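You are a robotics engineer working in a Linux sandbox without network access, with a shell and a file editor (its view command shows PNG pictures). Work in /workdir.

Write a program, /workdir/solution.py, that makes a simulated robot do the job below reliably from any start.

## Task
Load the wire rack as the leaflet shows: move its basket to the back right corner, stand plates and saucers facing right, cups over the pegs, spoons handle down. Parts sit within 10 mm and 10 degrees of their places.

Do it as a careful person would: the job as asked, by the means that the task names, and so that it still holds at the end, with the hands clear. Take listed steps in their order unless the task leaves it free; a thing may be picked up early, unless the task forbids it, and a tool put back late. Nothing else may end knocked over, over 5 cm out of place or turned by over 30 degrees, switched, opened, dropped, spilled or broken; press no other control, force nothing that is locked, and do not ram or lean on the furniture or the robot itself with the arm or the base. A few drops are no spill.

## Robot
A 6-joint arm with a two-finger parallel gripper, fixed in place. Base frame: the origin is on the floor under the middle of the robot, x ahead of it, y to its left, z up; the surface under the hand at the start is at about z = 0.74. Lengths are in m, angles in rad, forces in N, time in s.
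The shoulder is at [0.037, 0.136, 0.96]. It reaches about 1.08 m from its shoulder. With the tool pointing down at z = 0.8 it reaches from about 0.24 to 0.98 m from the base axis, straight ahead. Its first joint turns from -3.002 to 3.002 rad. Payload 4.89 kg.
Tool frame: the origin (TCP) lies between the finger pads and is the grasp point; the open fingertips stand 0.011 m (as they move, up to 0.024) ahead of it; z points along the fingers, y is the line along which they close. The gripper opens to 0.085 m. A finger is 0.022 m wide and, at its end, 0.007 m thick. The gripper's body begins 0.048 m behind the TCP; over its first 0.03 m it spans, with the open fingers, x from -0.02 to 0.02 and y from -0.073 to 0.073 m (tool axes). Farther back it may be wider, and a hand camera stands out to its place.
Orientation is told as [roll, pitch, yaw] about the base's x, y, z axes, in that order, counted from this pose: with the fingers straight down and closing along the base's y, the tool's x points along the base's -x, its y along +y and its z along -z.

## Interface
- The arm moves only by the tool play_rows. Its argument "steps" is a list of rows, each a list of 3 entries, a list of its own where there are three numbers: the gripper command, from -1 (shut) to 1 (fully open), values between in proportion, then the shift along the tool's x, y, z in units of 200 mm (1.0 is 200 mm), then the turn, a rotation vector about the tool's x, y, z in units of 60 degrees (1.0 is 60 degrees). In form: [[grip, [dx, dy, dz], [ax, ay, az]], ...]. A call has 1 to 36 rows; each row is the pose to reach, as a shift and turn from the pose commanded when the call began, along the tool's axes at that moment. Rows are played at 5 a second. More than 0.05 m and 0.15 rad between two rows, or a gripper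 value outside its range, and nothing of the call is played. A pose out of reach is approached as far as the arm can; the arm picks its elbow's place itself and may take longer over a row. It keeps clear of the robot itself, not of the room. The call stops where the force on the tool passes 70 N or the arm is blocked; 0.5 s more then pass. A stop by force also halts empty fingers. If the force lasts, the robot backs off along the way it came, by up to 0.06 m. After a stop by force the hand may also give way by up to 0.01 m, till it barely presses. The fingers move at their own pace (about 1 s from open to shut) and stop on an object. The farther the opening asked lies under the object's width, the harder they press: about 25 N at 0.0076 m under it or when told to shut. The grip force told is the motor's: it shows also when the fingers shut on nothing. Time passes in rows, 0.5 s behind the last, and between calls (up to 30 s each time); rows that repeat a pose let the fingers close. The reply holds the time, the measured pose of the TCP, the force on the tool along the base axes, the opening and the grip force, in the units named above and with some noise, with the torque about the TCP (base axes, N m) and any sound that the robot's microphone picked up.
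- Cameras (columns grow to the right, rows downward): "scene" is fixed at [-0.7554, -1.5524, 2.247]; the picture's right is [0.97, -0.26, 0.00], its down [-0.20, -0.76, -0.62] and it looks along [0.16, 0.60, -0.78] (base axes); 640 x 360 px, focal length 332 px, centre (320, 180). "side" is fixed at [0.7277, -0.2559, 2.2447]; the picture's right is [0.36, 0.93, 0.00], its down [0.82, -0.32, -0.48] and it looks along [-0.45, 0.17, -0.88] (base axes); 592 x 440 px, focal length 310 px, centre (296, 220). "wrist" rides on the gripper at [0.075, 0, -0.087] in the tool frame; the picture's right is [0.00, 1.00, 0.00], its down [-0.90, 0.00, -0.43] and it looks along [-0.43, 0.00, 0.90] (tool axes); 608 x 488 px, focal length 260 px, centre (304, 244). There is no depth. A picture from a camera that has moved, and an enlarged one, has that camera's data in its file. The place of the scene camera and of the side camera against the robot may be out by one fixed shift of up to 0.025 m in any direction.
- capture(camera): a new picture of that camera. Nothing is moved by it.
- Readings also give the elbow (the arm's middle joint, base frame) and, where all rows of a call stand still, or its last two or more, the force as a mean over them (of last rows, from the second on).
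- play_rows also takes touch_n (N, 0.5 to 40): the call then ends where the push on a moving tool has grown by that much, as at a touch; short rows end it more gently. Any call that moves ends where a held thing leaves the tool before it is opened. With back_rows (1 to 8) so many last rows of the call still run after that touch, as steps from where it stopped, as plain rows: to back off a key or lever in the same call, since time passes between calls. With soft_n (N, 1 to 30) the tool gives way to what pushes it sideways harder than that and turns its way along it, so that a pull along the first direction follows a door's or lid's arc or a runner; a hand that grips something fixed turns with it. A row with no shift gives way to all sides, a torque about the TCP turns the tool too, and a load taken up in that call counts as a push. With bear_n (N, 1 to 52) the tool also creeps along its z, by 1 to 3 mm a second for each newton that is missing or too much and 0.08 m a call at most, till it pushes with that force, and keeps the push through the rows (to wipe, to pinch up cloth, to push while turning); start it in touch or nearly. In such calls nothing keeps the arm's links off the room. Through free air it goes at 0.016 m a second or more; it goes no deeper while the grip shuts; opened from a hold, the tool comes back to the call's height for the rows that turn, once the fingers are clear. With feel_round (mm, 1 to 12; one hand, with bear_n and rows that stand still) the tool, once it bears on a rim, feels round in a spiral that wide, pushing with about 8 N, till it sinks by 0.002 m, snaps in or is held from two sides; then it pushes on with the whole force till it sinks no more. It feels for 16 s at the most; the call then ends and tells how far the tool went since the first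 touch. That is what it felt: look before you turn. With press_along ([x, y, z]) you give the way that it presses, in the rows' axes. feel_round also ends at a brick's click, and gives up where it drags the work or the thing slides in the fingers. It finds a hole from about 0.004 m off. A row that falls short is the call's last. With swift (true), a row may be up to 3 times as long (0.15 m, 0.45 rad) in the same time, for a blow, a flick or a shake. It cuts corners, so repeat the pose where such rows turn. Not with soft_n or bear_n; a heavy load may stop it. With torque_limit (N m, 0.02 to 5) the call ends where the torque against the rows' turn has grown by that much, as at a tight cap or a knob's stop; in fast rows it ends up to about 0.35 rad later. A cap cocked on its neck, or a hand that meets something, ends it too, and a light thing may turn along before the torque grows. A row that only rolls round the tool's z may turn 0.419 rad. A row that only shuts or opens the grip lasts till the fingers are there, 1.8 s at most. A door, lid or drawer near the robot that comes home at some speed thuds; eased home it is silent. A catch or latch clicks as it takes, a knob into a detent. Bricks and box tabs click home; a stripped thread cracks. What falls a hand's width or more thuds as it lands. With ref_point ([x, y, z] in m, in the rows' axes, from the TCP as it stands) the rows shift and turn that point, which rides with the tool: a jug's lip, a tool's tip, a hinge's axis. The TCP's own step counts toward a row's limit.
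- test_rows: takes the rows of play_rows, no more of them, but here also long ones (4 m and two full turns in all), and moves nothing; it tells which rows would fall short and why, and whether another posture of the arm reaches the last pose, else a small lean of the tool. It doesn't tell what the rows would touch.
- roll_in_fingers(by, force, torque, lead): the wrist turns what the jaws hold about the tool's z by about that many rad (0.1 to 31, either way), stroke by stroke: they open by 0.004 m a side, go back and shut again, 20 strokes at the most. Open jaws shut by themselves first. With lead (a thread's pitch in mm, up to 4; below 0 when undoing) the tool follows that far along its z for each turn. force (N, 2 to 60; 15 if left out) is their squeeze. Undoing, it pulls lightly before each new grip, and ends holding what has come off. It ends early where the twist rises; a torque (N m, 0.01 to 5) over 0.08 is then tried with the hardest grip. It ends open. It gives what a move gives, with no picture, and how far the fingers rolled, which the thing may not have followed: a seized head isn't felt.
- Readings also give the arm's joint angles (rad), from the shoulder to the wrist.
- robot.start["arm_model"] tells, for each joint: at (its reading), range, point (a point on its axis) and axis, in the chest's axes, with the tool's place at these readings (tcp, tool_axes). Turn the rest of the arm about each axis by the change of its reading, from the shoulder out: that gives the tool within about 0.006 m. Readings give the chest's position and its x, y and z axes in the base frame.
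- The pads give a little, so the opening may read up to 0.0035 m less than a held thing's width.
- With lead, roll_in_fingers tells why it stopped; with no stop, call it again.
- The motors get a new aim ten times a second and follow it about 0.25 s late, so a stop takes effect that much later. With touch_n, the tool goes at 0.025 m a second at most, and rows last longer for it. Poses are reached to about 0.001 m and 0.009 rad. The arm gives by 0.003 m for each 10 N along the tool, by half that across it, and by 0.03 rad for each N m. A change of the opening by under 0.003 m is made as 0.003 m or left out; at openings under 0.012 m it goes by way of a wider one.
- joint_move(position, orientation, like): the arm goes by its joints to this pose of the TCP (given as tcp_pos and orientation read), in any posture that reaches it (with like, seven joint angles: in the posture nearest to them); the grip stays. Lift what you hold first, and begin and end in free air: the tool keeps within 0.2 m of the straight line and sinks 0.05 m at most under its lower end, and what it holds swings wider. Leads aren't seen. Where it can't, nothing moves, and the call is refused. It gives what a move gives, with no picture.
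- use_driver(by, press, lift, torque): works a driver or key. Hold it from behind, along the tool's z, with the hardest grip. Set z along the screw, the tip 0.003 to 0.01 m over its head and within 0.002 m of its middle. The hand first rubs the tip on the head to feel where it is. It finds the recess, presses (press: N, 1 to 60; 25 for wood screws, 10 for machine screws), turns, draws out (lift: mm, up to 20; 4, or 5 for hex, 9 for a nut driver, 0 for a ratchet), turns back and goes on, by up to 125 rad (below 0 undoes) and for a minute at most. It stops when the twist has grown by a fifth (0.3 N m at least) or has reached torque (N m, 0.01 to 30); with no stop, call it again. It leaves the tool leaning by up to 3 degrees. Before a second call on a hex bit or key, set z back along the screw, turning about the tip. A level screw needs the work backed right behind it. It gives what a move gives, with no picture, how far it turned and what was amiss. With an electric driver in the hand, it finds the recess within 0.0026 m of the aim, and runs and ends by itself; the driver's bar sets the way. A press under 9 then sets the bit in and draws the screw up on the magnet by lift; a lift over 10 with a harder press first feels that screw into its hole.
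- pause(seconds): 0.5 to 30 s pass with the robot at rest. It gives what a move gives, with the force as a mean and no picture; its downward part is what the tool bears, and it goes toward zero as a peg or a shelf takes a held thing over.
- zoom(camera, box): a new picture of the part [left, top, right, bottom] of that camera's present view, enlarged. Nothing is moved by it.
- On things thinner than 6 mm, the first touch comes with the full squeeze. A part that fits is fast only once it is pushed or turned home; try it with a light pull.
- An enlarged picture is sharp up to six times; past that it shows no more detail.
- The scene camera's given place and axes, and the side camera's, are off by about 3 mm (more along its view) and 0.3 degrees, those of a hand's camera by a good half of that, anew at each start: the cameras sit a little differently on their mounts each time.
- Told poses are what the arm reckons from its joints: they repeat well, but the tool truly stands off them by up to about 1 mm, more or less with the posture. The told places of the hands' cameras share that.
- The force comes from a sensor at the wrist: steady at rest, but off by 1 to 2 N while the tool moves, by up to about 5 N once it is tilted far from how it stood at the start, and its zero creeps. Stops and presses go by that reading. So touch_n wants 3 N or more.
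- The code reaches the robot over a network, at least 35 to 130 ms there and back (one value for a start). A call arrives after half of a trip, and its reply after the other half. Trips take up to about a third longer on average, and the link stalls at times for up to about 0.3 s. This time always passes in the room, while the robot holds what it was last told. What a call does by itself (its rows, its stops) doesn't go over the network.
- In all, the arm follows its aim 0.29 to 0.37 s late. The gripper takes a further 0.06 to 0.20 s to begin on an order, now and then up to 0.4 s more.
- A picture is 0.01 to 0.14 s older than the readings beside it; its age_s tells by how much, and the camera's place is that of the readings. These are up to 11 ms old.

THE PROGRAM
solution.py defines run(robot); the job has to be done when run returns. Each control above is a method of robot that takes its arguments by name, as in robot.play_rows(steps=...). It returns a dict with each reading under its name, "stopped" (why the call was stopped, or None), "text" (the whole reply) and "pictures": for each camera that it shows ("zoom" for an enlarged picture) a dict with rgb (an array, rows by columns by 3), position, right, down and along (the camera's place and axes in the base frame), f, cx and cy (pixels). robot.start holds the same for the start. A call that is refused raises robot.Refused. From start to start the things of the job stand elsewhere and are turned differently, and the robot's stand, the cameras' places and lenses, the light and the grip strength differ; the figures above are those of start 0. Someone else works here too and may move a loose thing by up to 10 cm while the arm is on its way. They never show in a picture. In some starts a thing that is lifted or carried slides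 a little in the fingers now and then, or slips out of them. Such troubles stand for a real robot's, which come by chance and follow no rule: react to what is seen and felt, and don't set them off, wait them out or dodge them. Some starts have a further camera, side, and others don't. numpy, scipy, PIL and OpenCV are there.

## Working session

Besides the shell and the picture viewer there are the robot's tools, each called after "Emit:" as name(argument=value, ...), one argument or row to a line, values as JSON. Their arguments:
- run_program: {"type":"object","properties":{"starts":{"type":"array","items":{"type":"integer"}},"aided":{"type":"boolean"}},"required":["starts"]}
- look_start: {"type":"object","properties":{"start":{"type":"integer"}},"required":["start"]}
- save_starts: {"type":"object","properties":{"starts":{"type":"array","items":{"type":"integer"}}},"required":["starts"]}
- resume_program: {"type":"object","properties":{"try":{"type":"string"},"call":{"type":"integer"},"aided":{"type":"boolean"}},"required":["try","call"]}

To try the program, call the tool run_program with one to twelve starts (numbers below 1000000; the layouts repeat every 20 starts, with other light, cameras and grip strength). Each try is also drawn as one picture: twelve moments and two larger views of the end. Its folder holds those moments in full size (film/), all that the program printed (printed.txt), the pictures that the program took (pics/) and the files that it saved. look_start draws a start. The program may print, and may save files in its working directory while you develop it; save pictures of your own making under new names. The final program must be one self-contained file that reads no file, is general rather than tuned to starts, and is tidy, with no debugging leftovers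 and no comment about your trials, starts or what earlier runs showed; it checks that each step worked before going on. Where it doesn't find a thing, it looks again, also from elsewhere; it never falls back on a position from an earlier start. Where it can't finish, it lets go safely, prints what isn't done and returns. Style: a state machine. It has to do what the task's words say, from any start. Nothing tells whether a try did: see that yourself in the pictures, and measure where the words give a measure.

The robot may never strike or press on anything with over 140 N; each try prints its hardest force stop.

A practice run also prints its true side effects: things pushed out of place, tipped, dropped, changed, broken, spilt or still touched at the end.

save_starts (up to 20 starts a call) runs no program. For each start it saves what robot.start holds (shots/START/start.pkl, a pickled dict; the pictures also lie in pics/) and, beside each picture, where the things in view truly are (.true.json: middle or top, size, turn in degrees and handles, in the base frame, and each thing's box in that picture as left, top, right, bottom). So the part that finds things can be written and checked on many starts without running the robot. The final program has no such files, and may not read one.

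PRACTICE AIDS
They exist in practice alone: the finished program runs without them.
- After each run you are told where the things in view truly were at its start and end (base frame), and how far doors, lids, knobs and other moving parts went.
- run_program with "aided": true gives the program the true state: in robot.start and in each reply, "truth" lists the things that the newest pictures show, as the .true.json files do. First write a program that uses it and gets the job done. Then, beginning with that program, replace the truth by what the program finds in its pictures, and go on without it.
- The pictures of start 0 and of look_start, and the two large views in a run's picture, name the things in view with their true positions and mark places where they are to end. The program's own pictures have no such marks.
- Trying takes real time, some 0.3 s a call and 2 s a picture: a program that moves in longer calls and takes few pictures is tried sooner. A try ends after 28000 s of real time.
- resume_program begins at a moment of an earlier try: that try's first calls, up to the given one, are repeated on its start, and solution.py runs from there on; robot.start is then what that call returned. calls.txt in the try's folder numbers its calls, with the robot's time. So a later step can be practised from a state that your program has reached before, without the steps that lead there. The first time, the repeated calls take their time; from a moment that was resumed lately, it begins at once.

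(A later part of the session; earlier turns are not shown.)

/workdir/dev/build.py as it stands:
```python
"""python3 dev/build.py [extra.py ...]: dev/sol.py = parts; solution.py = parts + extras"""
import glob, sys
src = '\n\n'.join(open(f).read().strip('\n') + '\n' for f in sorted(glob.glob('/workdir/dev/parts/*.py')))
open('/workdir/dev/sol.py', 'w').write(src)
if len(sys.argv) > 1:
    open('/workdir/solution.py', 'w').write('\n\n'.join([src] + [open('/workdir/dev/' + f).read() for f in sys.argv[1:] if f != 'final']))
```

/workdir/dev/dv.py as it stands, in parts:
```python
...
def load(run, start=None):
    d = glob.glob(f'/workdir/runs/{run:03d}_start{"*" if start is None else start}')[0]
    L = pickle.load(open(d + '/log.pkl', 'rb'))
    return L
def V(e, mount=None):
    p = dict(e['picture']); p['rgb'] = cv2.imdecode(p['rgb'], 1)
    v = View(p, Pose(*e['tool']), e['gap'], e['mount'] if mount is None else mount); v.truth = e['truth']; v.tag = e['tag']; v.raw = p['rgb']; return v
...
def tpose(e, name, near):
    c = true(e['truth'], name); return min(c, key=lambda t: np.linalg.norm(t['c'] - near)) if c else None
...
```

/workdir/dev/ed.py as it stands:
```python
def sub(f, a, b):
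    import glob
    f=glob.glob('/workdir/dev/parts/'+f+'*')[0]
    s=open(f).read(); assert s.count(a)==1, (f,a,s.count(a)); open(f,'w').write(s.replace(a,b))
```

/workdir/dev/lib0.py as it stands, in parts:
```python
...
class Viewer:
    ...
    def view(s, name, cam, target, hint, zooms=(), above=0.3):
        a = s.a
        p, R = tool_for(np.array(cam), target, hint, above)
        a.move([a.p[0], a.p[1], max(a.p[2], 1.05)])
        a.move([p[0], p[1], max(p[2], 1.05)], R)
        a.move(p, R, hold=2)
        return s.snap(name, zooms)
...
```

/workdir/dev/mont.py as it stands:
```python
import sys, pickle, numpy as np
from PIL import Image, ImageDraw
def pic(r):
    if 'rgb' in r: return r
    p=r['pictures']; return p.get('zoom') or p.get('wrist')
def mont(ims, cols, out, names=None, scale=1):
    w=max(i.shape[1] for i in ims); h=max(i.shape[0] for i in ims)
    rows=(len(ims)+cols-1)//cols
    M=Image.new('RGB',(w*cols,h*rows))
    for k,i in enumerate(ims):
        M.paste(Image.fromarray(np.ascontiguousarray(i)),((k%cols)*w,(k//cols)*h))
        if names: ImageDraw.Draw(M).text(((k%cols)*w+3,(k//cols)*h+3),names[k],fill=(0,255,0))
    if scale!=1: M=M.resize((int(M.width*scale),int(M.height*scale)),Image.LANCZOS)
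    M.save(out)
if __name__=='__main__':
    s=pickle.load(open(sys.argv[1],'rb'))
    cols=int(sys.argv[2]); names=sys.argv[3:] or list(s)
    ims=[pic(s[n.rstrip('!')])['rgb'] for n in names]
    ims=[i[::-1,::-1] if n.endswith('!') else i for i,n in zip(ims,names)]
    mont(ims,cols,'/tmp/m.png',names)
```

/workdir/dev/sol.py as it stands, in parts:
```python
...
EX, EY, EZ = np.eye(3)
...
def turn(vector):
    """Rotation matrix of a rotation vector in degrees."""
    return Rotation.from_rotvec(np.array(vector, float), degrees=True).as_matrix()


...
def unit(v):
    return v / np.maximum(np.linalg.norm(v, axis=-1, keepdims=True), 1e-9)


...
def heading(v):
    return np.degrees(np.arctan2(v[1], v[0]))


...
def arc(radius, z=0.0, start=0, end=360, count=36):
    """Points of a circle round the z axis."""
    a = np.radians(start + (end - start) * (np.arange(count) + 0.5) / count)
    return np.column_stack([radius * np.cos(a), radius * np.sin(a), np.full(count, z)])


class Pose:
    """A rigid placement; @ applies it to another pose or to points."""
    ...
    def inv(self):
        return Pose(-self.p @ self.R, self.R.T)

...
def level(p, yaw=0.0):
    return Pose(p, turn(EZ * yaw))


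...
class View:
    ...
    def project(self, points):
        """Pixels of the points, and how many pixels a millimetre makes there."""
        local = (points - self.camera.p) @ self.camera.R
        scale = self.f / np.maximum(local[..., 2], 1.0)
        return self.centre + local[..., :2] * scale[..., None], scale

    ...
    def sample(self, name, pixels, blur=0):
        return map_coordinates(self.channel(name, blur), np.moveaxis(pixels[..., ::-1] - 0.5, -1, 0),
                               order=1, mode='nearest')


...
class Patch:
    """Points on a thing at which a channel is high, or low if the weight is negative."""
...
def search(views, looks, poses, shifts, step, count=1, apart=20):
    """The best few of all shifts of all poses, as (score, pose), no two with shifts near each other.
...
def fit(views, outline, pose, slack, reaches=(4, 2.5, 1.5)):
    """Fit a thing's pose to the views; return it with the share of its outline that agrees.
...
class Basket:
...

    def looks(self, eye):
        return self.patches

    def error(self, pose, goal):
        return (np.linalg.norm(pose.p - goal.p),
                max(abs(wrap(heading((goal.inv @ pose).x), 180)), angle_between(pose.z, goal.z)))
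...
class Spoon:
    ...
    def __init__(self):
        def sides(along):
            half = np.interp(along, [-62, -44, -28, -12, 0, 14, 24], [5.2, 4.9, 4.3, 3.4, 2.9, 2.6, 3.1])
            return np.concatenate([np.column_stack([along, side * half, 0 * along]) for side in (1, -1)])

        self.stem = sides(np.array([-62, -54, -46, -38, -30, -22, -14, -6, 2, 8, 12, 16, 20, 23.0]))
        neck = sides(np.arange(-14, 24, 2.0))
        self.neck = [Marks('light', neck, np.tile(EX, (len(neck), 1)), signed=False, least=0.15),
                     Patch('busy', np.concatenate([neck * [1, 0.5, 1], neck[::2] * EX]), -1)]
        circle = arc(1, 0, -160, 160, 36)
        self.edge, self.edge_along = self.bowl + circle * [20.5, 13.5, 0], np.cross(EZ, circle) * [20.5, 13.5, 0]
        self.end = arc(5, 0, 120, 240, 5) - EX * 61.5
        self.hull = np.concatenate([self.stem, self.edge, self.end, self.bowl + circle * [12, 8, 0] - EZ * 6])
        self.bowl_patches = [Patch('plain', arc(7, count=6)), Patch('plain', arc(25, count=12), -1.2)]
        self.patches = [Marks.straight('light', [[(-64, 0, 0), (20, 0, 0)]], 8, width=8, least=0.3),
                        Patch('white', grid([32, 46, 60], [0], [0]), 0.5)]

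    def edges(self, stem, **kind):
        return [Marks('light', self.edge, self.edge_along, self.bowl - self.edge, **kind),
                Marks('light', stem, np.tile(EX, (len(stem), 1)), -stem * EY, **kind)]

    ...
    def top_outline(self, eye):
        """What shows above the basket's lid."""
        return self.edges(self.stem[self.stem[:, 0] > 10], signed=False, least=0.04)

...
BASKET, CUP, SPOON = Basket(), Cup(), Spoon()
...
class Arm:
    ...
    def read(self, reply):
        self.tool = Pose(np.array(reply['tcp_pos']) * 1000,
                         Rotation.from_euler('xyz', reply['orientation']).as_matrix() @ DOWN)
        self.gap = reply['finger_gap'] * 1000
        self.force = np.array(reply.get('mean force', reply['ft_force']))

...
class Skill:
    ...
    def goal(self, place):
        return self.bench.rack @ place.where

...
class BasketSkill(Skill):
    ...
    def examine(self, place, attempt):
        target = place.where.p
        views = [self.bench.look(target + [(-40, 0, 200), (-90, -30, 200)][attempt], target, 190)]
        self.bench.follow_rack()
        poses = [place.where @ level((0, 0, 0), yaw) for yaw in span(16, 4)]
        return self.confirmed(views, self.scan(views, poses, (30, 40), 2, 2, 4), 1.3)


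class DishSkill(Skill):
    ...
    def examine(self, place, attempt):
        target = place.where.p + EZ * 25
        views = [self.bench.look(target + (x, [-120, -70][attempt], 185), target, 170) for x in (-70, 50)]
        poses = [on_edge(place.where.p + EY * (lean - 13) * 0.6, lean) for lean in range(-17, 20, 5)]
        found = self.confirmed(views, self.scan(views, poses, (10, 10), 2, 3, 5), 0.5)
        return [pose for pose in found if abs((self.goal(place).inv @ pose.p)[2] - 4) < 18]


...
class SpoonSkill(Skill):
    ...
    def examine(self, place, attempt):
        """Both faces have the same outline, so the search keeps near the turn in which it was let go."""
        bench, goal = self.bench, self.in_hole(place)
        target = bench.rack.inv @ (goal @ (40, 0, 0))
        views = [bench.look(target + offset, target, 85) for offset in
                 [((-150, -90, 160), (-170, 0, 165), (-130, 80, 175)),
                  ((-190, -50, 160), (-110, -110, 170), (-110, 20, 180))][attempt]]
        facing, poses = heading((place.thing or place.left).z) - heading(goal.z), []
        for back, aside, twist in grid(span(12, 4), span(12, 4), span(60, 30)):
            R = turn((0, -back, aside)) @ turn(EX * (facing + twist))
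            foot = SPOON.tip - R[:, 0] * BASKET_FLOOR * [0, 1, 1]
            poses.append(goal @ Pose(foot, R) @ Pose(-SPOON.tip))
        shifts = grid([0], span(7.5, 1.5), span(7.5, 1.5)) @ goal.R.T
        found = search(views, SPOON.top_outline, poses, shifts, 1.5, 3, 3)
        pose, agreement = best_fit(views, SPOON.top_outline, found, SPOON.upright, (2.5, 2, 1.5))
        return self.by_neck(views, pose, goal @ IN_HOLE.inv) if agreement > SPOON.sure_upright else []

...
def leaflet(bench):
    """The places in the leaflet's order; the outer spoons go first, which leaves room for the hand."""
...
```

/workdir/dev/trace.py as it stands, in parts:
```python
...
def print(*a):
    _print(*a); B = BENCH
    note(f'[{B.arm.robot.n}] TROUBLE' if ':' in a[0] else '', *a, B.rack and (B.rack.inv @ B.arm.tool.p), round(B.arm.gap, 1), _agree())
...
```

```bash
cd /workdir && awk -F'[][]' '($2>=373 && $2<=416) || ($2>=588&&$2<=633) ||($2>=695 && $2<=746)' runs/019_start6/log.txt | grep -E "^      " | cut -c1-150; cat > /tmp/a.py <<'EOF'
exec(open('/workdir/dev/dv.py').read())
L=load(19,6); ims=[]
for i,e in enumerate(L):
    if 'examine' in e['tag'] and 'spoon' in e['place'] and e['picture']['f']>700 and (380<e['n']<387 or 730<e['n']<744): ims.append(V(e).raw); print(i,e['n'])
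mont(ims,3,'/tmp/m.png')
EOF
python3 /tmp/a.py
```

```text
      [373] travel [ 88.5 -22.9 212.8] 6.7 [-1.2 -2.2  0.7] B T[104 -84  84] y-90 t0 S T[105 -20 195] y88 t90
      [375] insert [ 87.3 -21.4 199.7] 6.7 [-0.8 -1.6  1.2] B T[104 -84  84] y-90 t0 S T[104 -19 182] y87 t90
      [376] feel [ 87.4 -22.5 170. ] 6.7 [-1.2 -2.3  1. ] B T[104 -84  84] y-90 t0 S T[104 -20 152] y85 t90
      [377] feel [ 87.4 -22.4 127.8] 6.7 [-1.1 -2.3  0.9] B T[104 -84  84] y-90 t0 S T[104 -20 110] y86 t90
      [378] release [ 87.4 -22.4 127.9] 12.8 [-1.1 -2.2  0.8] B T[104 -84  84] y-90 t0 S T[110 -15  91] y42 t84
      [379] insert [ 73.9 -24.4 128. ] 12.8 [-1.2 -1.7  0.6] B T[104 -84  84] y-90 t0 S T[110 -15  91] y42 t84
      [390] travel [106.6  -1.1 183.8] 48.0 [0.1 0.1 0.8] B T[104 -84  84] y-90 t0 S T[110 -15  91] y42 t84
      [391] reach [106.6  -1.2 183.9] 48.0 [-0.7  0.3  0.7] B T[104 -84  84] y-90 t0 S T[110 -15  91] y42 t84
      [393] feel [106.7  -5.7 149.8] 48.0 [-0.3  0.8  0.8] B T[104 -84  84] y-90 t0 S T[110 -15  91] y42 t84
      [394] close [106.6  -5.7 150.1] 7.2 [-0.4  0.9  1.2] B T[105 -84  84] y-92 t0 S T[106 -15  92] y91 t90
      [395] lift [106.5  -5.9 179.9] 7.2 [-0.6  0.5 -0.4] B T[105 -84  84] y-92 t0 S T[106 -15 121] y91 t90
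      [396] stand [107.2 -19.2 183.4] 6.7 [-0.5  0.3  0.3] B T[105 -84  84] y-92 t0 S T[107 -19 124] y95 t90
      [397] stand [102.3 -20.3 184.1] 6.7 [-1.4  0.   0.3] B T[105 -84  84] y-92 t0 S T[102 -20 125] y-52 t90
      [399] feel [109.8 -20.4 160.7] 6.7 [-0.1 -0.3  0. ] B T[105 -84  84] y-92 t0 S T[105 -19 102] y-18 t93
      [400] feel [110.3 -20.6 151. ] 6.7 [-0.3  0.2  0.1] B T[105 -84  84] y-92 t0 S T[105 -19  92] y-16 t94
      [402] feel [110.5 -21.1 151. ] 6.7 [-0.4  0.9  0.8] B T[105 -84  84] y-92 t0 S T[106 -20  92] y-14 t94
      [404] seat [110.6 -21.1 151.1] 6.7 [-0.3  0.5  0.4] B T[105 -84  84] y-92 t0 S T[106 -20  92] y-13 t94
      [405] release [110.6 -21.1 151.1] 32.0 [-0.3  0.4  0.1] B T[105 -84  84] y-92 t0 S T[111 -19  92] y-1 t98
      [406] stand [110.8 -21.3 186.1] 32.0 [ 0.1  0.4 -0.4] B T[105 -84  84] y-92 t0 S T[111 -19  92] y-1 t98
      [407] travel [110.6 -21.1 212.1] 32.0 [-0.6  0.3 -0.3] B T[105 -84  84] y-92 t0 S T[111 -19  92] y-1 t98
      [414] travel [138.1 -84.3 214.7] 32.0 [-0.2 -0.1  0.3] B T[105 -84  84] y-92 t0 S T[111 -19  92] y-1 t98
      [590] travel [  86.6 -150.9  213.5] 6.7 [-0.7 -2.   0.6] B T[105 -84  84] y-91 t0 S T[ 103 -150  196] y80 t90
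      [592] insert [  87.7 -150.9  199.7] 6.7 [-0.7 -1.9  0.9] B T[105 -84  84] y-91 t0 S T[ 104 -150  182] y111 t90
      [593] feel [  87.2 -151.6  169.3] 6.7 [-0.9 -2.3  1.1] B T[105 -84  84] y-91 t0 S T[ 103 -152  152] y74 t90
      [594] feel [  87.  -151.9  128.4] 6.7 [-1.1 -2.1  0.6] B T[105 -84  84] y-91 t0 S T[ 103 -152  111] y78 t90
      [595] release [  87.  -151.9  128.4] 12.8 [-1.2 -2.   0.8] B T[105 -84  84] y-91 t0 S T[ 111 -150   91] y45 t84
      [596] insert [  73.5 -151.4  128.4] 12.8 [-0.1 -1.7  0.7] B T[105 -84  84] y-91 t0 S T[ 110 -147   90] y50 t84
      [604] travel [137.6 -84.6 214.7] 12.8 [-0.3  0.1  0.4] B T[105 -84  84] y-91 t0 S T[111 -19  92] y-1 t96
      [607] travel [ 106.1 -128.8  182.3] 48.0 [-0.3  1.   0.5] B T[105 -84  84] y-91 t0 S T[ 110 -147   90] y50 t84
      [608] reach [ 106.  -128.9  182.5] 48.0 [0.1 1.1 1.2] B T[105 -84  84] y-91 t0 S T[ 110 -147   90] y50 t84
      [610] feel [ 106.3 -135.8  147.7] 48.0 [-0.5  0.8  0.6] B T[105 -84  84] y-91 t0 S T[ 110 -147   90] y50 t84
      [611] close [ 106.3 -135.8  147.8] 6.7 [-0.7  0.7  1. ] B T[105 -84  84] y-90 t0 S T[ 106 -146   91] y91 t90
      [612] lift [ 105.7 -134.5  177.8] 6.7 [-0.5  0.7 -0.3] B T[105 -84  84] y-90 t0 S T[ 105 -145  121] y92 t90
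      [613] stand [ 106.8 -151.7  182.9] 6.7 [-0.2  0.4  0.4] B T[105 -84  84] y-90 t0 S T[ 106 -150  125] y-110 t90
      [614] stand [ 101.  -151.9  182.3] 6.7 [-0.2  0.3  0.3] B T[105 -84  84] y-90 t0 S T[ 100 -152  125] y6 t90
      [616] feel [ 109.2 -151.7  159.5] 6.7 [-0.2  0.4  0.2] B T[105 -84  84] y-90 t0 S T[ 106 -152  103] y0 t94
      [617] feel [ 109.7 -151.9  149.3] 6.7 [0.1 0.5 0.3] B T[105 -84  84] y-90 t0 S T[ 106 -152   92] y-7 t94
      [619] feel [ 109.9 -151.9  149.3] 6.7 [-0.1  0.7  0.1] B T[105 -84  84] y-90 t0 S T[ 106 -152   92] y-7 t94
      [621] seat [ 109.9 -151.9  149.3] 6.7 [-0.1  0.4  0.1] B T[105 -84  84] y-90 t0 S T[ 106 -152   92] y-7 t94
      [622] release [ 109.8 -151.8  149.3] 32.0 [-0.5  0.7 -0.1] B T[105 -84  84] y-90 t0 S T[ 109 -151   92] y-1 t97
      [623] stand [ 109.5 -151.9  184.5] 32.0 [ 0.   0.8 -0.3] B T[105 -84  84] y-90 t0 S T[ 109 -151   92] y-1 t97
      [624] travel [ 109.9 -152.   212.4] 32.0 [ 0.1  0.3 -0.2] B T[105 -84  84] y-90 t0 S T[ 109 -151   92] y-1 t97
      [631] travel [137.5 -84.4 214.1] 32.0 [-0.3  0.4  0. ] B T[105 -84  84] y-90 t0 S T[110 -18  92] y0 t96
      [699] insert [ 88.  -44.8 205.1] 6.7 [-0.7 -1.8  0.8] B T[105 -84  84] y-90 t0 S T[105 -46 187] y87 t90
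      [700] feel [ 88.7 -48.5 175.4] 6.7 [-1.1 -2.2  1. ] B T[105 -84  84] y-90 t0 S T[106 -49 157] y87 t90
      [701] feel [ 88.5 -54.5 133.8] 6.7 [-1.5 -2.   1. ] B T[105 -84  84] y-90 t0 S T[106 -56 116] y87 t90
      [702] release [ 88.5 -54.5 133.8] 12.8 [-1.4 -1.8  1.2] B T[105 -84  84] y-90 t0 S T[112 -55  90] y-44 t79
      [703] insert [ 75.  -54.6 133.4] 12.8 [-0.8 -1.8  0.6] B T[105 -84  84] y-90 t0 S T[112 -55  90] y-44 t79
      [711] travel [137.9 -84.2 214.4] 12.8 [-0.   0.  -0.1] B T[105 -84  84] y-90 t0 S T[112 -55  90] y-44 t79
      [714] travel [108.7 -72.4 184.1] 48.0 [ 0.  -0.6  0.2] B T[106 -84  84] y-90 t0 S T[113 -55  90] y-44 t79
      [715] reach [108.7 -72.4 184.2] 48.0 [ 0.  -0.4  0.2] B T[106 -84  84] y-90 t0 S T[113 -55  90] y-44 t79
      [717] feel [107.8 -65.5 149.9] 48.0 [0.1 0.  0.4] B T[106 -84  84] y-90 t0 S T[113 -55  90] y-44 t79
      [718] close [107.7 -65.6 150.1] 6.7 [ 0.2 -0.3  0.7] B T[106 -84  84] y-90 t0 S T[108 -56  91] y-91 t90
      [719] lift [107.6 -69.8 179.8] 6.7 [-0.3 -0.3 -0.4] B T[106 -85  84] y-90 t0 S T[107 -60 121] y-91 t90
      [720] stand [108.3 -55.1 183.1] 6.7 [ 0.3 -0.7 -0.1] B T[106 -85  84] y-90 t0 S T[108 -55 124] y-85 t90
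      [721] stand [103.9 -61.3 183.6] 6.7 [-0.7  0.8 -0.2] B T[106 -85  84] y-90 t0 S T[103 -60 124] y69 t90
      [723] feel [112.7 -61.6 160.1] 6.7 [-0.1  0.1  0.2] B T[106 -85  84] y-90 t0 S T[109 -60 101] y8 t93
      [724] feel [112.9 -61.6 151.4] 6.7 [-0.3  0.4  0.8] B T[106 -85  84] y-90 t0 S T[109 -60  92] y8 t93
      [726] feel [113.  -61.6 151.4] 6.7 [0.  0.4 1.1] B T[106 -85  84] y-90 t0 S T[109 -60  92] y8 t93
      [728] seat [113.  -61.6 151.4] 6.7 [-0.1  0.5  0.6] B T[106 -85  84] y-90 t0 S T[109 -60  92] y8 t93
      [729] release [113.  -61.6 151.4] 32.0 [-0.   0.3  0.4] B T[106 -85  84] y-90 t0 S T[110 -60  92] y0 t94
      [730] stand [113.  -61.8 186.2] 32.0 [-0.5  0.  -1. ] B T[106 -85  84] y-90 t0 S T[110 -60  92] y0 t94
      [731] travel [112.7 -61.6 212.1] 32.0 [-0.8  0.3 -1. ] B T[106 -85  84] y-90 t0 S T[110 -60  92] y0 t94
      [744] travel [138.  -84.8 213.9] 32.0 [-0.2  0.1  0.1] B T[106 -85  84] y-90 t0 S T[110 -60  92] y0 t94
94 382
95 384
96 386
162 733
163 735
164 737
165 739
166 741
167 743
```

View /tmp/m.png

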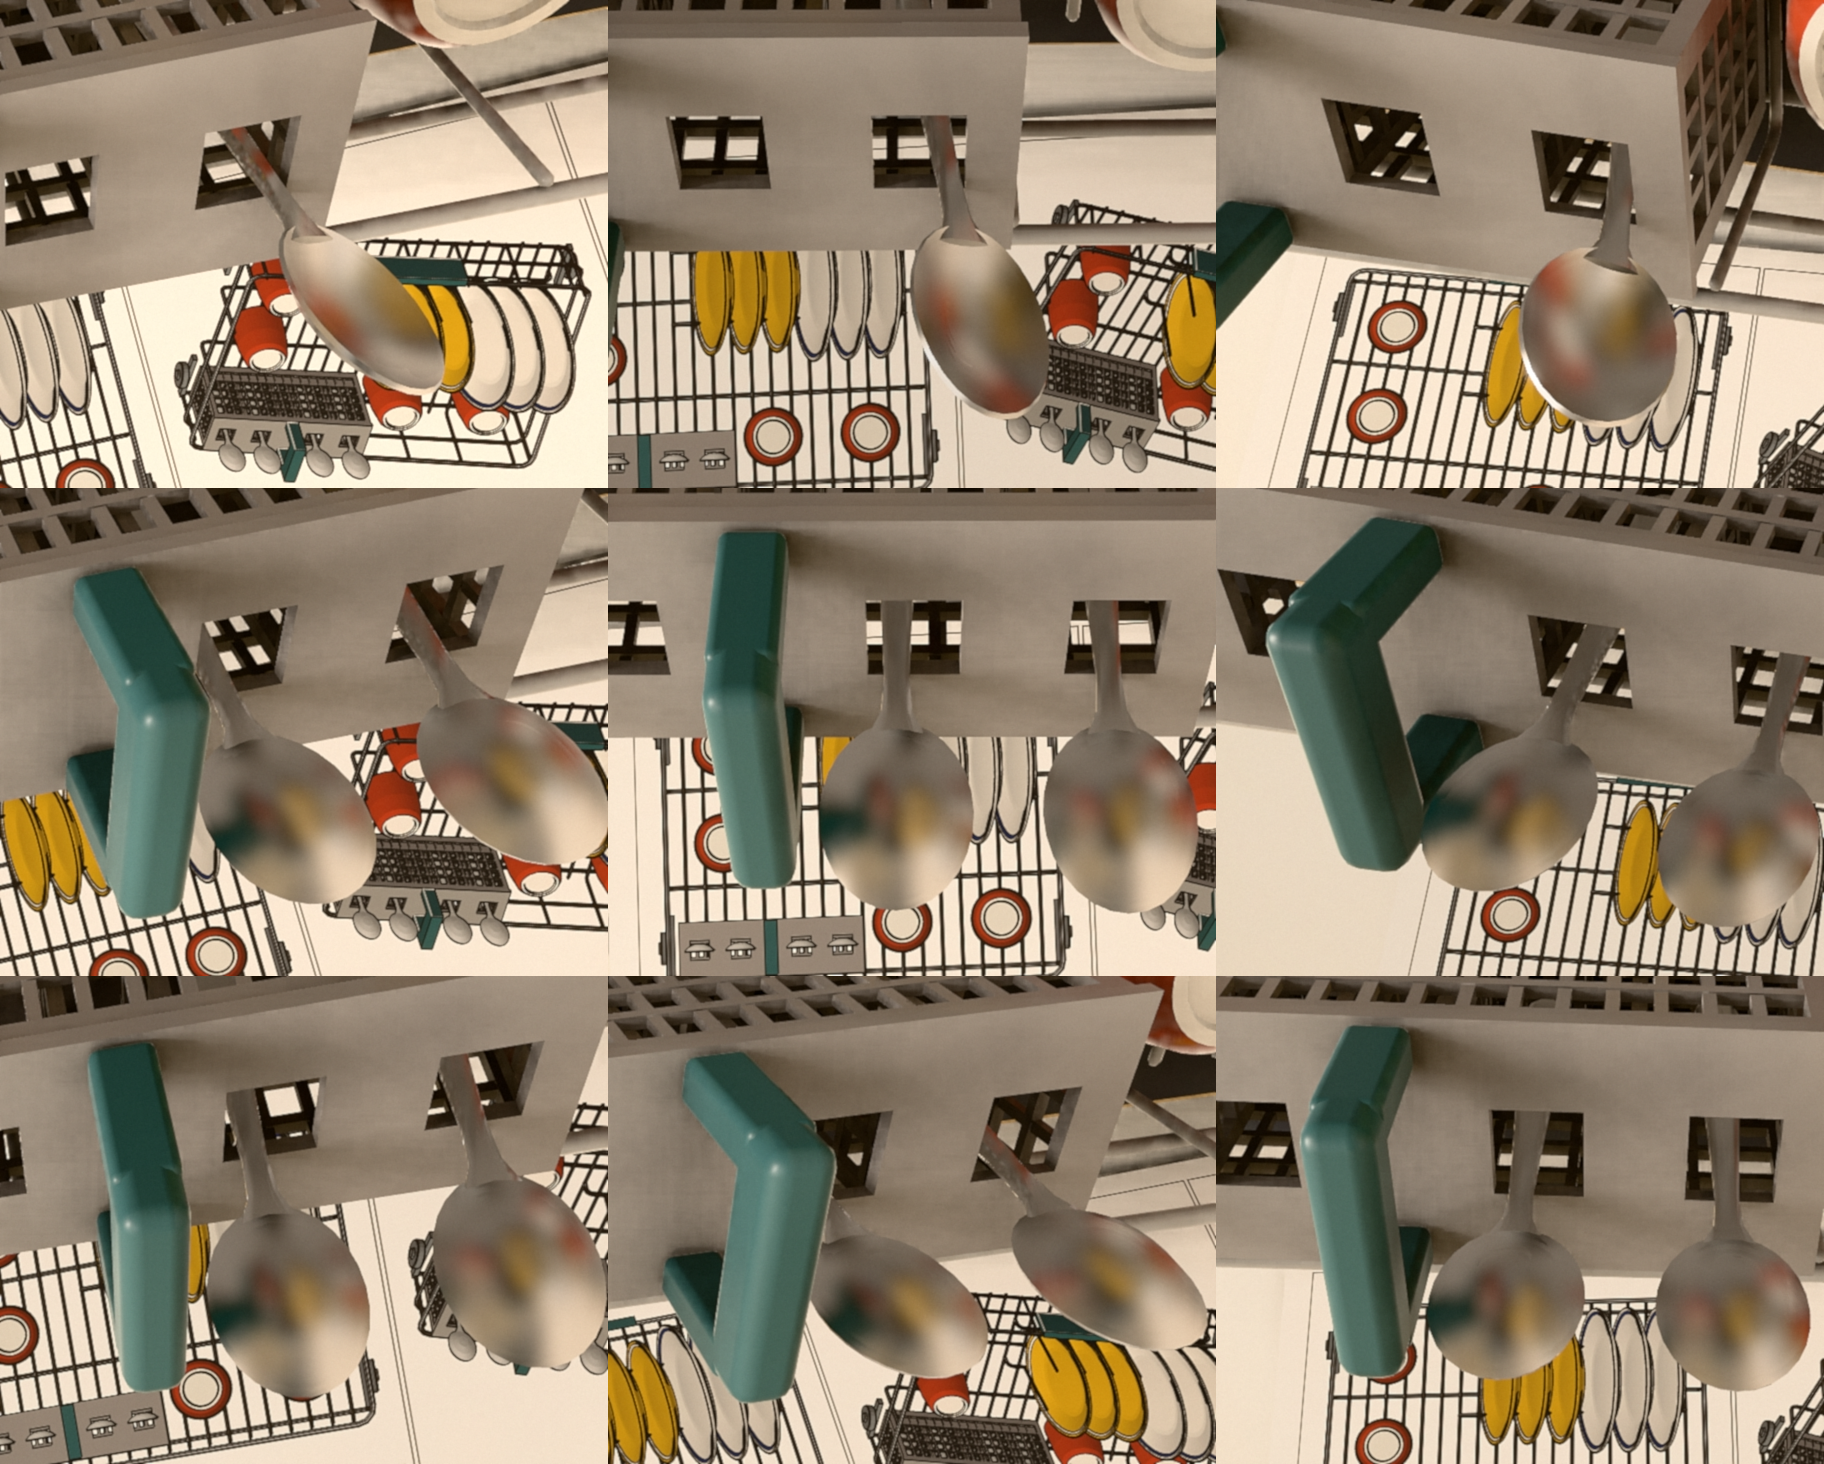

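```bash
cd /workdir && cat > /tmp/sp5.py <<'EOF'
exec(open('/workdir/dev/dv.py').read())
import sol
class B: pass
def cases(sets):
  for run,st in sets:
    L=load(run,st); i=0
    while i<len(L):
        e=L[i]
        if 'examine' in e['tag'] and e.get('place') and 'spoon' in e['place'] and e['picture']['f']>900:
            rack=Pose(*e['rack']); vs=[V(L[i+k]) for k in range(3)]
            j=max(k for k in range(i) if 300<L[k]['picture']['f']<700 and 'examine' in L[k]['tag'])
            tb=tpose(L[j],'basket',rack.p)
            b=fit([V(L[j])],BASKET.outline,level(tb['c']+EZ*19,tb['yaw']+90),(8,8,3,0,0,6),(6,4,2.5,1.5))[0]
            off=b@(0,0,-19)-tb['c']
            bench=B(); bench.arm=None; bench.rack=rack; bench.yaw=heading(rack.x); it=iter(vs); bench.look=lambda *a: next(it)
            pl=leaflet(bench); place=[p for p in pl if p.label==e['place']][0]; pl[0].thing=b
            t=tpose(L[i+2],'spoon',(rack@place.where).p)
            # facing from truth: just inserted spoons have gap 12
            place.left=rack@place.where@Pose(R=turn(EX*(180 if e['gap']<16 else 0)))
            yield (run,st,i),place,t,off,rack,vs
            i+=3
        else: i+=1
def evaluate(sets,verbose=True):
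    out=[]; ag=[]
    bf=sol.best_fit
    def spy(*a):
        r=bf(*a); ag.append(r[1]); return r
    sol.best_fit=spy; SPOON.sure_upright=0
    for key,place,t,off,rack,vs in cases(sets):
        t0=time.time(); r=place.skill.examine(place,0)
        if not r: print(key,'NONE',round(ag[-1],2)); continue
        q=r[0]; l=rack.inv@q
        err=rack.R.T@(q@(0,0,-2.4)-t['c']-off); out.append(err)
        xl=np.degrees(np.arcsin(l.z[2]))*-1*np.sign(1)  # lean along own face
        print(key,l@(0,0,-2.4),np.degrees(l.x[:2]),round(heading(l.z)),'err',err,'dlean',round(xl-(t['tilt']-90),1),'ag',round(ag[-1],2),round(time.time()-t0,1),'!!!' if abs(err).max()>1.6 else '')
    sol.best_fit=bf
    print(np.mean(out,0),np.std(out,0)*10)
if __name__=='__main__':
    evaluate(eval(sys.argv[1]))
EOF
(python3 /tmp/sp5.py "[(19,6)]" > /tmp/o1 &  sleep 2; python3 /tmp/sp5.py "[(19,15),(16,0)]" > /tmp/o2; wait); cat /tmp/o1 /tmp/o2
```

```text
(19, 6, 94) [111.7 -15.9  89.8] [9.1 6.1] 173 err [1.9 0.9 0.2] dlean -2.4 ag 0.64 1.5 !!!
(19, 6, 99) [108.2 -20.5  90.2] [10.7 -1.1] -2 err [-2.2  0.1 -0.7] dlean 2.8 ag 0.73 1.6 !!!
(19, 6, 104) [111.5 -22.   90.1] [ 3.6 -0.5] -2 err [ 1.2  0.2 -0.7] dlean -0.4 ag 0.81 1.5 
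(19, 6, 109) [112.  -19.3  89.7] [ 3.2 -0.6] 0 err [ 1.7 -0.  -0.9] dlean -1.8 ag 0.82 1.6 !!!
(19, 6, 114) [111.7 -21.   89.8] [ 4.9 -0.4] -1 err [ 1.3 -0.2 -0.9] dlean -0.1 ag 0.79 1.8 
(19, 6, 119) [111.8 -19.1  90.3] [ 3.1 -0.4] -1 err [ 0.8 -0.5 -0.4] dlean -0.8 ag 0.8 2.2 
(19, 6, 124) [111.2 -20.6  90.3] [ 4.3 -0.3] 0 err [ 1.7 -0.4 -0.4] dlean -0.7 ag 0.79 2.3 !!!
(19, 6, 129) [110.5 -20.7  89.3] [ 6.1 -0.5] -2 err [ 0.1  0.  -1.6] dlean 1.1 ag 0.76 1.9 !!!
(19, 6, 136) [ 110.9 -149.5   87.8] [ 9.2 11.3] 163 err [ 1.3 -0.1 -1. ] dlean 0.4 ag 0.87 2.3 
(19, 6, 141) [ 108.2 -153.6   89.7] [ 8.2 -0.6] 0 err [-0.7 -0.7 -0.7] dlean 1.3 ag 0.83 1.5 
(19, 6, 146) [ 110.  -151.3   89.6] [ 4.9 -0.4] 1 err [-0.4 -0.5 -1.3] dlean -0.1 ag 0.89 2.2 
(19, 6, 157) [113.3 -58.1  88. ] [  9.7 -10.2] 179 err [ 0.9 -0.6 -1.1] dlean 0.9 ag 0.77 1.9 
(19, 6, 162) [100.2 -57.7  89. ] [7.8 8.4] -61 err [-10.3   5.3  -1.7] dlean -7.7 ag 0.59 1.8 !!!
(19, 6, 165) [110.3 -62.6  90.4] [ 3.5 -0.3] 0 err [-0.2  0.4 -0.3] dlean -0.5 ag 0.83 1.5 
(19, 6, 173) [110.2 -63.1  89.9] [4.3 0.1] 1 err [ 0.  -0.5 -0.9] dlean 0.3 ag 0.74 1.5 
(19, 6, 176) [110.8 -63.2  90.6] [2.5 0.3] 0 err [ 0.6 -0.7 -0.2] dlean -1.5 ag 0.8 1.5 
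(19, 6, 181) [101.1 -60.3  91.1] [-2. -2.] 28 err [-9.1 -0.4  0.1] dlean -6.7 ag 0.51 1.5 !!!
(19, 6, 189) [ 112.5 -116.4   87.2] [10.3  9.6] 167 err [ 0.5 -0.1 -2.3] dlean -1.0 ag 0.86 1.5 !!!
(19, 6, 194) [ 110.1 -115.9   89.8] [ 5.1 -0.4] 0 err [ 0.2  0.2 -0.8] dlean -0.9 ag 0.76 1.5 
(19, 6, 219) [110.3 -22.7  90.2] [ 4.9 -0.2] 0 err [ 0.9 -2.4 -1.5] dlean -1.1 ag 0.72 1.6 !!!
(19, 6, 222) [ 110.  -153.4   90.1] [ 4.  -0.1] 1 err [ 0.7 -2.3 -1.6] dlean -1.0 ag 0.86 1.8 !!!
(19, 6, 225) [100.2 -55.5  88.7] [9.  8.6] -61 err [-10.1   2.2  -3.1] dlean -7.3 ag 0.56 1.5 !!!
(19, 6, 228) [111.3 -60.6  90.7] [ 1.7 -0.4] 1 err [ 0.9 -2.9 -1.1] dlean -2.3 ag 0.79 1.6 !!!
[-0.8 -0.1 -1. ] [36.2 15.5  7.4]
(19, 15, 94) [110.  -14.9  87.8] [11.  -1.4] -169 err [-0.7 -0.4 -1.2] dlean -0.7 ag 0.92 1.5 
(19, 15, 99) [107.6 -20.   89.6] [ 4.6 -0.1] -1 err [-1.  -0.6 -0.3] dlean -0.4 ag 0.9 1.5 
(19, 15, 107) [ 109.9 -153.1   86.7] [ 10.1 -13.8] -179 err [-0.  -0.5 -0.3] dlean 0.9 ag 0.85 1.7 
(19, 15, 112) [ 107.5 -151.9   89.3] [4.6 0.2] 0 err [-0.5  0.5 -0.6] dlean -0.4 ag 0.9 1.6 
(19, 15, 120) [110.2 -55.6  87. ] [ 11.  -10.6] 179 err [-0.7 -0.1 -0.8] dlean -0.4 ag 0.8 1.6 
(19, 15, 125) [106.9 -57.6  89.8] [ 5. -0.] 0 err [-0.8 -0.1 -0.1] dlean 0.0 ag 0.83 1.7 
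(19, 15, 128) [107.2 -57.8  89.3] [5.7 0.1] 2 err [-0.6 -0.2 -0.6] dlean 0.7 ag 0.83 1.6 
(19, 15, 163) [108.3 -21.1  89.3] [3.9 0.1] -1 err [-1.3 -1.  -0.4] dlean -1.1 ag 0.89 1.6 
(19, 15, 166) [ 107.3 -153.1   89.1] [5.  0.1] 0 err [-1.5 -1.  -0.6] dlean 0.0 ag 0.9 1.6 
(16, 0, 111) [111.9 -16.   86.3] [ 9.7 13.6] 180 err [ 0.3 -0.7 -0.7] dlean 1.0 ag 0.89 1.7 
(16, 0, 116) [104.4 -12.1  89. ] [-1.4  5.4] 2 err [-0.3  0.1 -1.1] dlean -0.2 ag 0.93 2.0 
(16, 0, 121) [103.3 -10.   89.5] [-1.   3.9] 0 err [-0.8 -1.  -0.7] dlean -1.0 ag 0.9 1.5 
(16, 0, 126) [102.9 -11.1  89.7] [-0.2 -0.1] -1 err [-0.3 -1.  -0.6] dlean -0.2 ag 0.97 2.3 
(16, 0, 131) [102.3  -7.5  89.1] [-0.8  3.9] 2 err [-1.1  0.1 -1.2] dlean -0.7 ag 0.87 1.5 
(16, 0, 136) [96.5 -7.7 88.9] [-7.3 -0.5] 0 err [-0.5  0.  -1.4] dlean -1.3 ag 0.89 1.3 
(16, 0, 150) [ 95.1 -16.4  88.8] [-6.7  6.6] 3 err [ 0.2 -0.  -1.3] dlean -0.4 ag 0.89 1.3 
(16, 0, 157) [ 112.  -149.3   87.6] [10.  -1.8] 180 err [-0.2  0.6 -1.5] dlean 1.0 ag 0.92 1.5 
(16, 0, 162) [ 102.3 -158.1   89.5] [-1.5 -3.9] -1 err [ 0.3  0.8 -0.7] dlean -1.4 ag 0.95 1.5 
(16, 0, 167) [  94.7 -157.6   89.1] [-5.8 -0.1] 0 err [-1.4  0.2 -0.8] dlean 0.1 ag 0.89 1.4 
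(16, 0, 172) [ 101.7 -160.1   89. ] [-0.9 -4.5] -2 err [-0.5  0.3 -1.1] dlean -0.7 ag 0.92 1.5 
(16, 0, 177) [  95.4 -159.9   89. ] [-6.5  0. ] 0 err [-1.2 -0.7 -1.2] dlean -0.6 ag 0.89 1.3 
(16, 0, 182) [ 107.4 -150.3   89.7] [4.7 4.3] -1 err [-0.7  0.3 -0.6] dlean -0.4 ag 0.89 1.5 
(16, 0, 187) [ 101.4 -158.4   89.4] [-1.3 -5.7] -2 err [-0.8  0.1 -0.8] dlean -1.1 ag 0.94 1.6 
(16, 0, 226) [ 110.5 -115.2   87. ] [10.5  8.6] 169 err [-0.6  0.7 -2. ] dlean 0.1 ag 0.86 1.5 !!!
(16, 0, 231) [  95.  -111.    89.1] [-4.9  3.2] 1 err [-0.1 -0.  -1.1] dlean -0.9 ag 0.92 1.3 
(16, 0, 236) [ 100.7 -110.3   89.4] [-0.3  4.3] 1 err [-1.4  0.7 -0.7] dlean -0.2 ag 0.9 1.4 
(16, 0, 259) [ 95.2 -17.1  88.1] [-8.5  8.4] 2 err [-1.3 -0.4 -0.9] dlean -0.3 ag 0.89 1.4 
(16, 0, 262) [ 101.5 -157.8   89.1] [-1.1 -5.8] -1 err [-1.1 -0.  -0.9] dlean -1.0 ag 0.95 1.5 
(16, 0, 265) [ 101.6 -157.5   89.1] [-0.7 -6. ] 1 err [-1.1  0.3 -1. ] dlean -0.8 ag 0.95 1.5 
[-0.7 -0.1 -0.9] [5.1 5.4 4. ]
```

```bash
cd /workdir && python3 - <<'EOF'
exec(open('/workdir/dev/ed.py').read())
sub('40','''        self.end = arc(5''','''        self.inside = Patch('busy', np.concatenate([self.bowl + circle * [18.5, 11.5, 0],
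                                                    self.bowl + circle[::2] * [15, 8, 0]]), -1.5)
        self.end = arc(5''')
sub('40','''    def looks(self, eye):
        return self.patches

    def error(self, pose, goal):
        return np.linalg.norm(pose @ (0, 0, -2) - goal.p)''','''    def top_looks(self, eye):
        return self.top_outline(eye) + [self.inside]

    def looks(self, eye):
        return self.patches

    def error(self, pose, goal):
        return np.linalg.norm(pose @ (0, 0, -1.2) - goal.p)''')
sub('60','found = search(views, SPOON.top_outline, poses, shifts, 1.5, 3, 3)','found = search(views, SPOON.top_looks, poses, shifts, 1.5, 3, 3)')
EOF
(python3 /tmp/sp5.py "[(19,6)]" > /tmp/o1 &  sleep 2; python3 /tmp/sp5.py "[(19,15),(16,0)]" > /tmp/o2; wait); cat /tmp/o1; grep -E '!!!|^\[' /tmp/o2
```

```text
(19, 6, 94) [111.1 -16.9  88.9] [9.  8.6] 157 err [ 1.4 -0.  -0.7] dlean 1.0 ag 0.83 3.9 
(19, 6, 99) [108.2 -20.5  90.2] [10.7 -1.1] -2 err [-2.2  0.1 -0.7] dlean 2.8 ag 0.73 3.8 !!!
(19, 6, 104) [111.5 -22.4  90.4] [ 3.4 -0. ] -1 err [ 1.2 -0.2 -0.3] dlean -0.6 ag 0.8 4.0 
(19, 6, 109) [111.7 -19.5  89.8] [ 3.7 -0.4] 0 err [ 1.3 -0.2 -0.9] dlean -1.3 ag 0.8 2.8 
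(19, 6, 114) [111.4 -21.   89.3] [ 5.6 -0.4] -2 err [ 1.1 -0.2 -1.3] dlean 0.6 ag 0.79 2.5 
(19, 6, 119) [111.8 -19.1  90.3] [ 3.1 -0.4] -1 err [ 0.8 -0.5 -0.4] dlean -0.8 ag 0.8 2.5 
(19, 6, 124) [111.2 -20.6  90.3] [ 4.3 -0.3] 0 err [ 1.7 -0.4 -0.4] dlean -0.7 ag 0.79 3.1 !!!
(19, 6, 129) [111.1 -20.8  89.7] [ 4.7 -0.4] -1 err [ 0.7 -0.  -1.1] dlean -0.3 ag 0.75 3.7 
(19, 6, 136) [ 110.8 -149.6   87.8] [ 9.3 11.4] 163 err [ 1.2 -0.1 -1. ] dlean 0.2 ag 0.88 2.5 
(19, 6, 141) [ 108.4 -153.7   89.5] [ 8.2 -0.5] -1 err [-0.4 -0.8 -0.9] dlean 1.2 ag 0.86 2.4 
(19, 6, 146) [ 110.  -151.3   89.6] [ 4.9 -0.4] 1 err [-0.4 -0.5 -1.3] dlean -0.1 ag 0.89 3.0 
(19, 6, 157) [113.3 -58.1  88. ] [  9.7 -10.2] 179 err [ 0.9 -0.6 -1.1] dlean 0.9 ag 0.77 3.2 
(19, 6, 162) [110.2 -62.6  90.1] [4.1 0.1] 0 err [-0.3  0.4 -0.6] dlean 0.1 ag 0.8 2.5 
(19, 6, 165) [110.3 -62.6  90.4] [ 3.5 -0.3] 0 err [-0.2  0.4 -0.3] dlean -0.5 ag 0.83 3.3 
(19, 6, 173) [110.9 -62.7  90.3] [2.9 0.1] -1 err [ 0.7 -0.2 -0.5] dlean -1.1 ag 0.75 2.5 
(19, 6, 176) [110.8 -63.2  90.6] [2.5 0.3] 0 err [ 0.6 -0.7 -0.2] dlean -1.5 ag 0.8 2.6 
(19, 6, 181) [109.8 -59.8  90.3] [ 4.  -0.1] -1 err [-0.5  0.  -0.7] dlean -0.0 ag 0.8 2.6 
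(19, 6, 189) [ 112.5 -116.4   87.2] [10.3  9.6] 167 err [ 0.5 -0.1 -2.3] dlean -1.0 ag 0.86 2.7 !!!
(19, 6, 194) [ 110.1 -115.9   89.8] [ 5.1 -0.4] 0 err [ 0.2  0.2 -0.8] dlean -0.9 ag 0.76 2.8 
(19, 6, 219) [110.8 -22.5  90.6] [ 4.  -0.5] 0 err [ 1.3 -2.2 -1.2] dlean -2.0 ag 0.64 2.6 !!!
(19, 6, 222) [ 109.7 -153.1   90.1] [ 4.6 -0.5] 1 err [ 0.3 -2.  -1.6] dlean -0.4 ag 0.88 2.8 !!!
(19, 6, 225) [107.7 -61.1  90.3] [6.3 0.6] 2 err [-2.6 -3.4 -1.4] dlean 2.4 ag 0.67 2.6 !!!
(19, 6, 228) [111.3 -60.6  90.7] [ 1.7 -0.4] 1 err [ 0.9 -2.9 -1.1] dlean -2.3 ag 0.79 2.8 !!!
[ 0.4 -0.6 -0.9] [10.6 10.   4.9]
(16, 0, 226) [ 110.4 -115.2   87.3] [10.4  8.6] 169 err [-0.7  0.7 -1.8] dlean 0.2 ag 0.88 3.3 !!!
[-0.7 -0.1 -0.9] [4.6 5.5 3.9]
```

```bash
cd /workdir && sed -i "s/j=max(k for k in range(i) if 300<L\[k\]\['picture'\]\['f'\]<700 and 'examine' in L\[k\]\['tag'\])/j=max(k for k in range(i-1) if 'follow_rack\/g\/examine' in L[k+1]['tag'] and 300<L[k]['picture']['f']<700)/" /tmp/sp5.py && cat > /tmp/sp6.py <<'EOF'
exec(open('/tmp/sp5.py').read().split("if __name__")[0])
MODE=sys.argv[1]
class Calm(Marks):
    def shown(self, view, pose, points):
        pixels, scale = view.project(points)
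        normal = unit(view.project(points + self.along @ pose.R.T)[0] - pixels)[..., ::-1] * [1, -1]
        side = view.project(points + self.across @ pose.R.T)[0] - pixels
        normal *= np.where((side * normal).sum(-1, keepdims=True) < 0, -1, 1)
        return pixels, normal, scale[..., None]
    def strength(self, view, pixels, normal, scale, blur=0):
        s=super().strength(view,pixels,normal,scale,blur)
        if MODE=='a':
            return s*(1-view.sample('busy',pixels+normal*(7+blur),2))**3
        if MODE=='b':
            return np.sqrt(s)*np.clip(1-1.6*view.sample('busy',pixels+normal*(6+blur),2),0,1)*0.4
        return s
def top_outline(eye):
    m=SPOON.edges(SPOON.stem[SPOON.stem[:, 0] > 10], signed=False, least=0.04)
    m[0].__class__=Calm
    return m
SPOON.top_outline=top_outline
evaluate(eval(sys.argv[2]))
EOF
(python3 /tmp/sp6.py a "[(19,6)]" > /tmp/o1 &  sleep 2; python3 /tmp/sp6.py b "[(19,6)]" > /tmp/o2; wait); cat /tmp/o1 /tmp/o2
```

```text
(19, 6, 94) [110.9 -17.   88.5] [9.6 8.8] 156 err [ 1.1 -0.1 -1.1] dlean 0.7 ag 0.91 3.2 
(19, 6, 99) [108.2 -20.6  90.3] [10.8 -1.2] -1 err [-2.2  0.1 -0.5] dlean 2.9 ag 0.78 3.2 !!!
(19, 6, 104) [111.4 -22.   90.3] [ 3.6 -0.4] -2 err [ 1.2  0.1 -0.5] dlean -0.4 ag 0.87 4.0 
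(19, 6, 109) [111.8 -19.6  90. ] [ 3.5 -0.1] -1 err [ 1.4 -0.4 -0.7] dlean -1.5 ag 0.88 3.6 
(19, 6, 114) [112.3 -20.9  89.8] [ 3.8 -0.5] -2 err [ 2.  -0.1 -0.8] dlean -1.2 ag 0.85 2.8 !!!
(19, 6, 119) [112.  -19.   89.8] [ 3.2 -0.4] -2 err [ 1.  -0.4 -0.9] dlean -0.8 ag 0.88 2.9 
(19, 6, 124) [111.4 -20.6  90.3] [ 4.1 -0.3] -1 err [ 1.9 -0.4 -0.4] dlean -0.9 ag 0.86 2.9 !!!
(19, 6, 129) [111.  -21.   89.7] [ 5.  -0.1] -1 err [ 0.6 -0.2 -1.2] dlean -0.0 ag 0.86 3.0 
(19, 6, 136) [ 110.7 -149.7   87.4] [ 9.7 11.4] 163 err [ 1.1 -0.3 -1.4] dlean -0.0 ag 0.95 2.9 
(19, 6, 141) [ 108.3 -153.7   90. ] [ 7.9 -0.4] -1 err [-0.6 -0.8 -0.5] dlean 1.0 ag 0.92 2.9 
(19, 6, 146) [ 110.3 -151.2   90. ] [ 4.2 -0.4] 0 err [-0.1 -0.5 -0.9] dlean -0.8 ag 0.9 2.9 
(19, 6, 157) [113.3 -58.   87.4] [ 10.2 -10.5] 179 err [ 0.9 -0.5 -1.7] dlean 0.3 ag 0.86 2.9 !!!
(19, 6, 162) [110.3 -62.6  89.9] [4.1 0.1] -1 err [-0.2  0.3 -0.8] dlean 0.1 ag 0.86 3.3 
(19, 6, 165) [111.1 -62.9  90.2] [2.5 0.2] 1 err [ 0.6  0.1 -0.5] dlean -1.5 ag 0.83 4.7 
(19, 6, 173) [109.7 -62.7  90.2] [ 4.5 -0.1] -1 err [-0.5 -0.1 -0.6] dlean 0.5 ag 0.84 3.8 
(19, 6, 176) [110.9 -63.1  90.5] [2.3 0.1] 0 err [ 0.7 -0.5 -0.3] dlean -1.7 ag 0.84 3.9 
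(19, 6, 181) [110.7 -59.8  90.1] [ 2.9 -0.1] -1 err [ 0.4  0.1 -0.9] dlean -1.1 ag 0.83 3.3 
(19, 6, 189) [ 107.8 -115.9   87. ] [ 6.6 13.1] -123 err [-4.2  0.4 -2.5] dlean -7.7 ag 0.44 3.0 !!!
(19, 6, 194) [ 109.7 -115.8   89.8] [ 5.6 -0.5] 0 err [-0.1  0.2 -0.7] dlean -0.4 ag 0.82 3.1 
(19, 6, 219) [110.4 -22.5  90.1] [ 5.1 -0.4] 0 err [ 1.   0.2 -0.6] dlean -0.9 ag 0.83 3.1 
(19, 6, 222) [ 109.6 -153.3   89.9] [ 5.  -0.2] 0 err [ 0.3  0.2 -0.9] dlean -0.0 ag 0.93 3.2 
(19, 6, 225) [109.6 -60.3  90.1] [ 4.4 -0.1] 0 err [-0.7 -0.1 -0.7] dlean 0.4 ag 0.83 3.4 
(19, 6, 228) [111.4 -60.6  90.2] [ 1.8 -0.3] 1 err [ 1.1 -0.3 -0.6] dlean -2.2 ag 0.85 4.8 
[ 0.3 -0.1 -0.9] [13.2  3.1  4.8]
(19, 6, 94) [110.8 -17.   88.4] [9.8 8.9] 156 err [ 1.  -0.1 -1.2] dlean 0.6 ag 0.95 3.2 
(19, 6, 99) [108.4 -20.6  90.2] [10.5 -1.1] -1 err [-2.  -0.  -0.7] dlean 2.6 ag 0.8 3.6 !!!
(19, 6, 104) [111.4 -22.   90.3] [ 3.6 -0.4] -2 err [ 1.1  0.1 -0.5] dlean -0.4 ag 0.89 2.9 
(19, 6, 109) [111.7 -19.2  89.9] [ 3.5 -0.6] -1 err [ 1.4  0.  -0.7] dlean -1.5 ag 0.9 2.8 
(19, 6, 114) [112.1 -20.7  89.2] [ 4.5 -0.8] -2 err [ 1.8  0.  -1.4] dlean -0.4 ag 0.89 2.8 !!!
(19, 6, 119) [112.  -19.   89.9] [ 3.  -0.4] -2 err [ 1.  -0.4 -0.8] dlean -1.0 ag 0.89 2.9 
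(19, 6, 124) [111.  -20.6  90.3] [ 4.6 -0.3] -1 err [ 1.5 -0.4 -0.4] dlean -0.4 ag 0.9 3.6 
(19, 6, 129) [111.2 -20.9  89.8] [ 4.5 -0.3] -1 err [ 0.9 -0.1 -1.1] dlean -0.5 ag 0.84 4.4 
(19, 6, 136) [ 110.9 -149.6   87.5] [ 9.3 11.3] 163 err [ 1.4 -0.1 -1.3] dlean 0.3 ag 0.98 3.8 
(19, 6, 141) [ 108.4 -153.9   89.7] [ 8.2 -0.2] 0 err [-0.5 -1.  -0.8] dlean 1.2 ag 0.91 2.7 
(19, 6, 146) [ 110.4 -151.5   89.9] [ 4.1 -0.1] 0 err [ 0.  -0.7 -0.9] dlean -0.9 ag 0.91 3.1 
(19, 6, 157) [108.  -56.8  89.4] [  9.1 -10.4] -120 err [-4.4  0.6  0.3] dlean 15.7 ag 0.8 3.3 !!!
(19, 6, 162) [101.8 -62.6  89.2] [-4.1  8.1] 58 err [-8.7  0.4 -1.5] dlean 0.7 ag 0.76 3.3 !!!
(19, 6, 165) [110.4 -62.5  90.2] [ 3.4 -0.3] 0 err [-0.1  0.5 -0.5] dlean -0.6 ag 0.86 5.4 
(19, 6, 173) [100.9 -62.4  90.6] [13.3 -4.2] 61 err [-9.3  0.2 -0.2] dlean -1.2 ag 0.76 5.5 !!!
(19, 6, 176) [111.5 -63.   90.5] [ 1.6 -0.1] 0 err [ 1.3 -0.4 -0.2] dlean -2.4 ag 0.86 5.4 
(19, 6, 181) [110.4 -59.7  90.1] [ 3.2 -0.2] -1 err [ 0.2  0.2 -0.9] dlean -0.8 ag 0.89 5.4 
(19, 6, 189) [ 105.3 -116.8   87.7] [ 8.6 13.6] -120 err [-6.7 -0.5 -1.9] dlean -9.3 ag 0.78 5.5 !!!
(19, 6, 194) [ 109.8 -115.8   89.7] [ 5.5 -0.6] 0 err [-0.   0.3 -0.8] dlean -0.5 ag 0.86 5.2 
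(19, 6, 219) [110.6 -22.6  90.2] [ 4.7 -0.3] 0 err [ 1.2  0.1 -0.5] dlean -1.3 ag 0.84 4.9 
(19, 6, 222) [ 109.7 -153.2   90.2] [ 4.7 -0.3] 0 err [ 0.3  0.4 -0.6] dlean -0.3 ag 0.94 4.4 
(19, 6, 225) [100.7 -60.9  89.9] [6.1 4.6] -59 err [-9.6 -0.7 -0.9] dlean -4.8 ag 0.8 4.9 !!!
(19, 6, 228) [113.1 -61.8  90.9] [-7.  -5.3] 59 err [ 2.8 -1.6  0.1] dlean -12.2 ag 0.79 4.5 !!!
[-1.1 -0.1 -0.8] [37.3  5.1  5. ]
```

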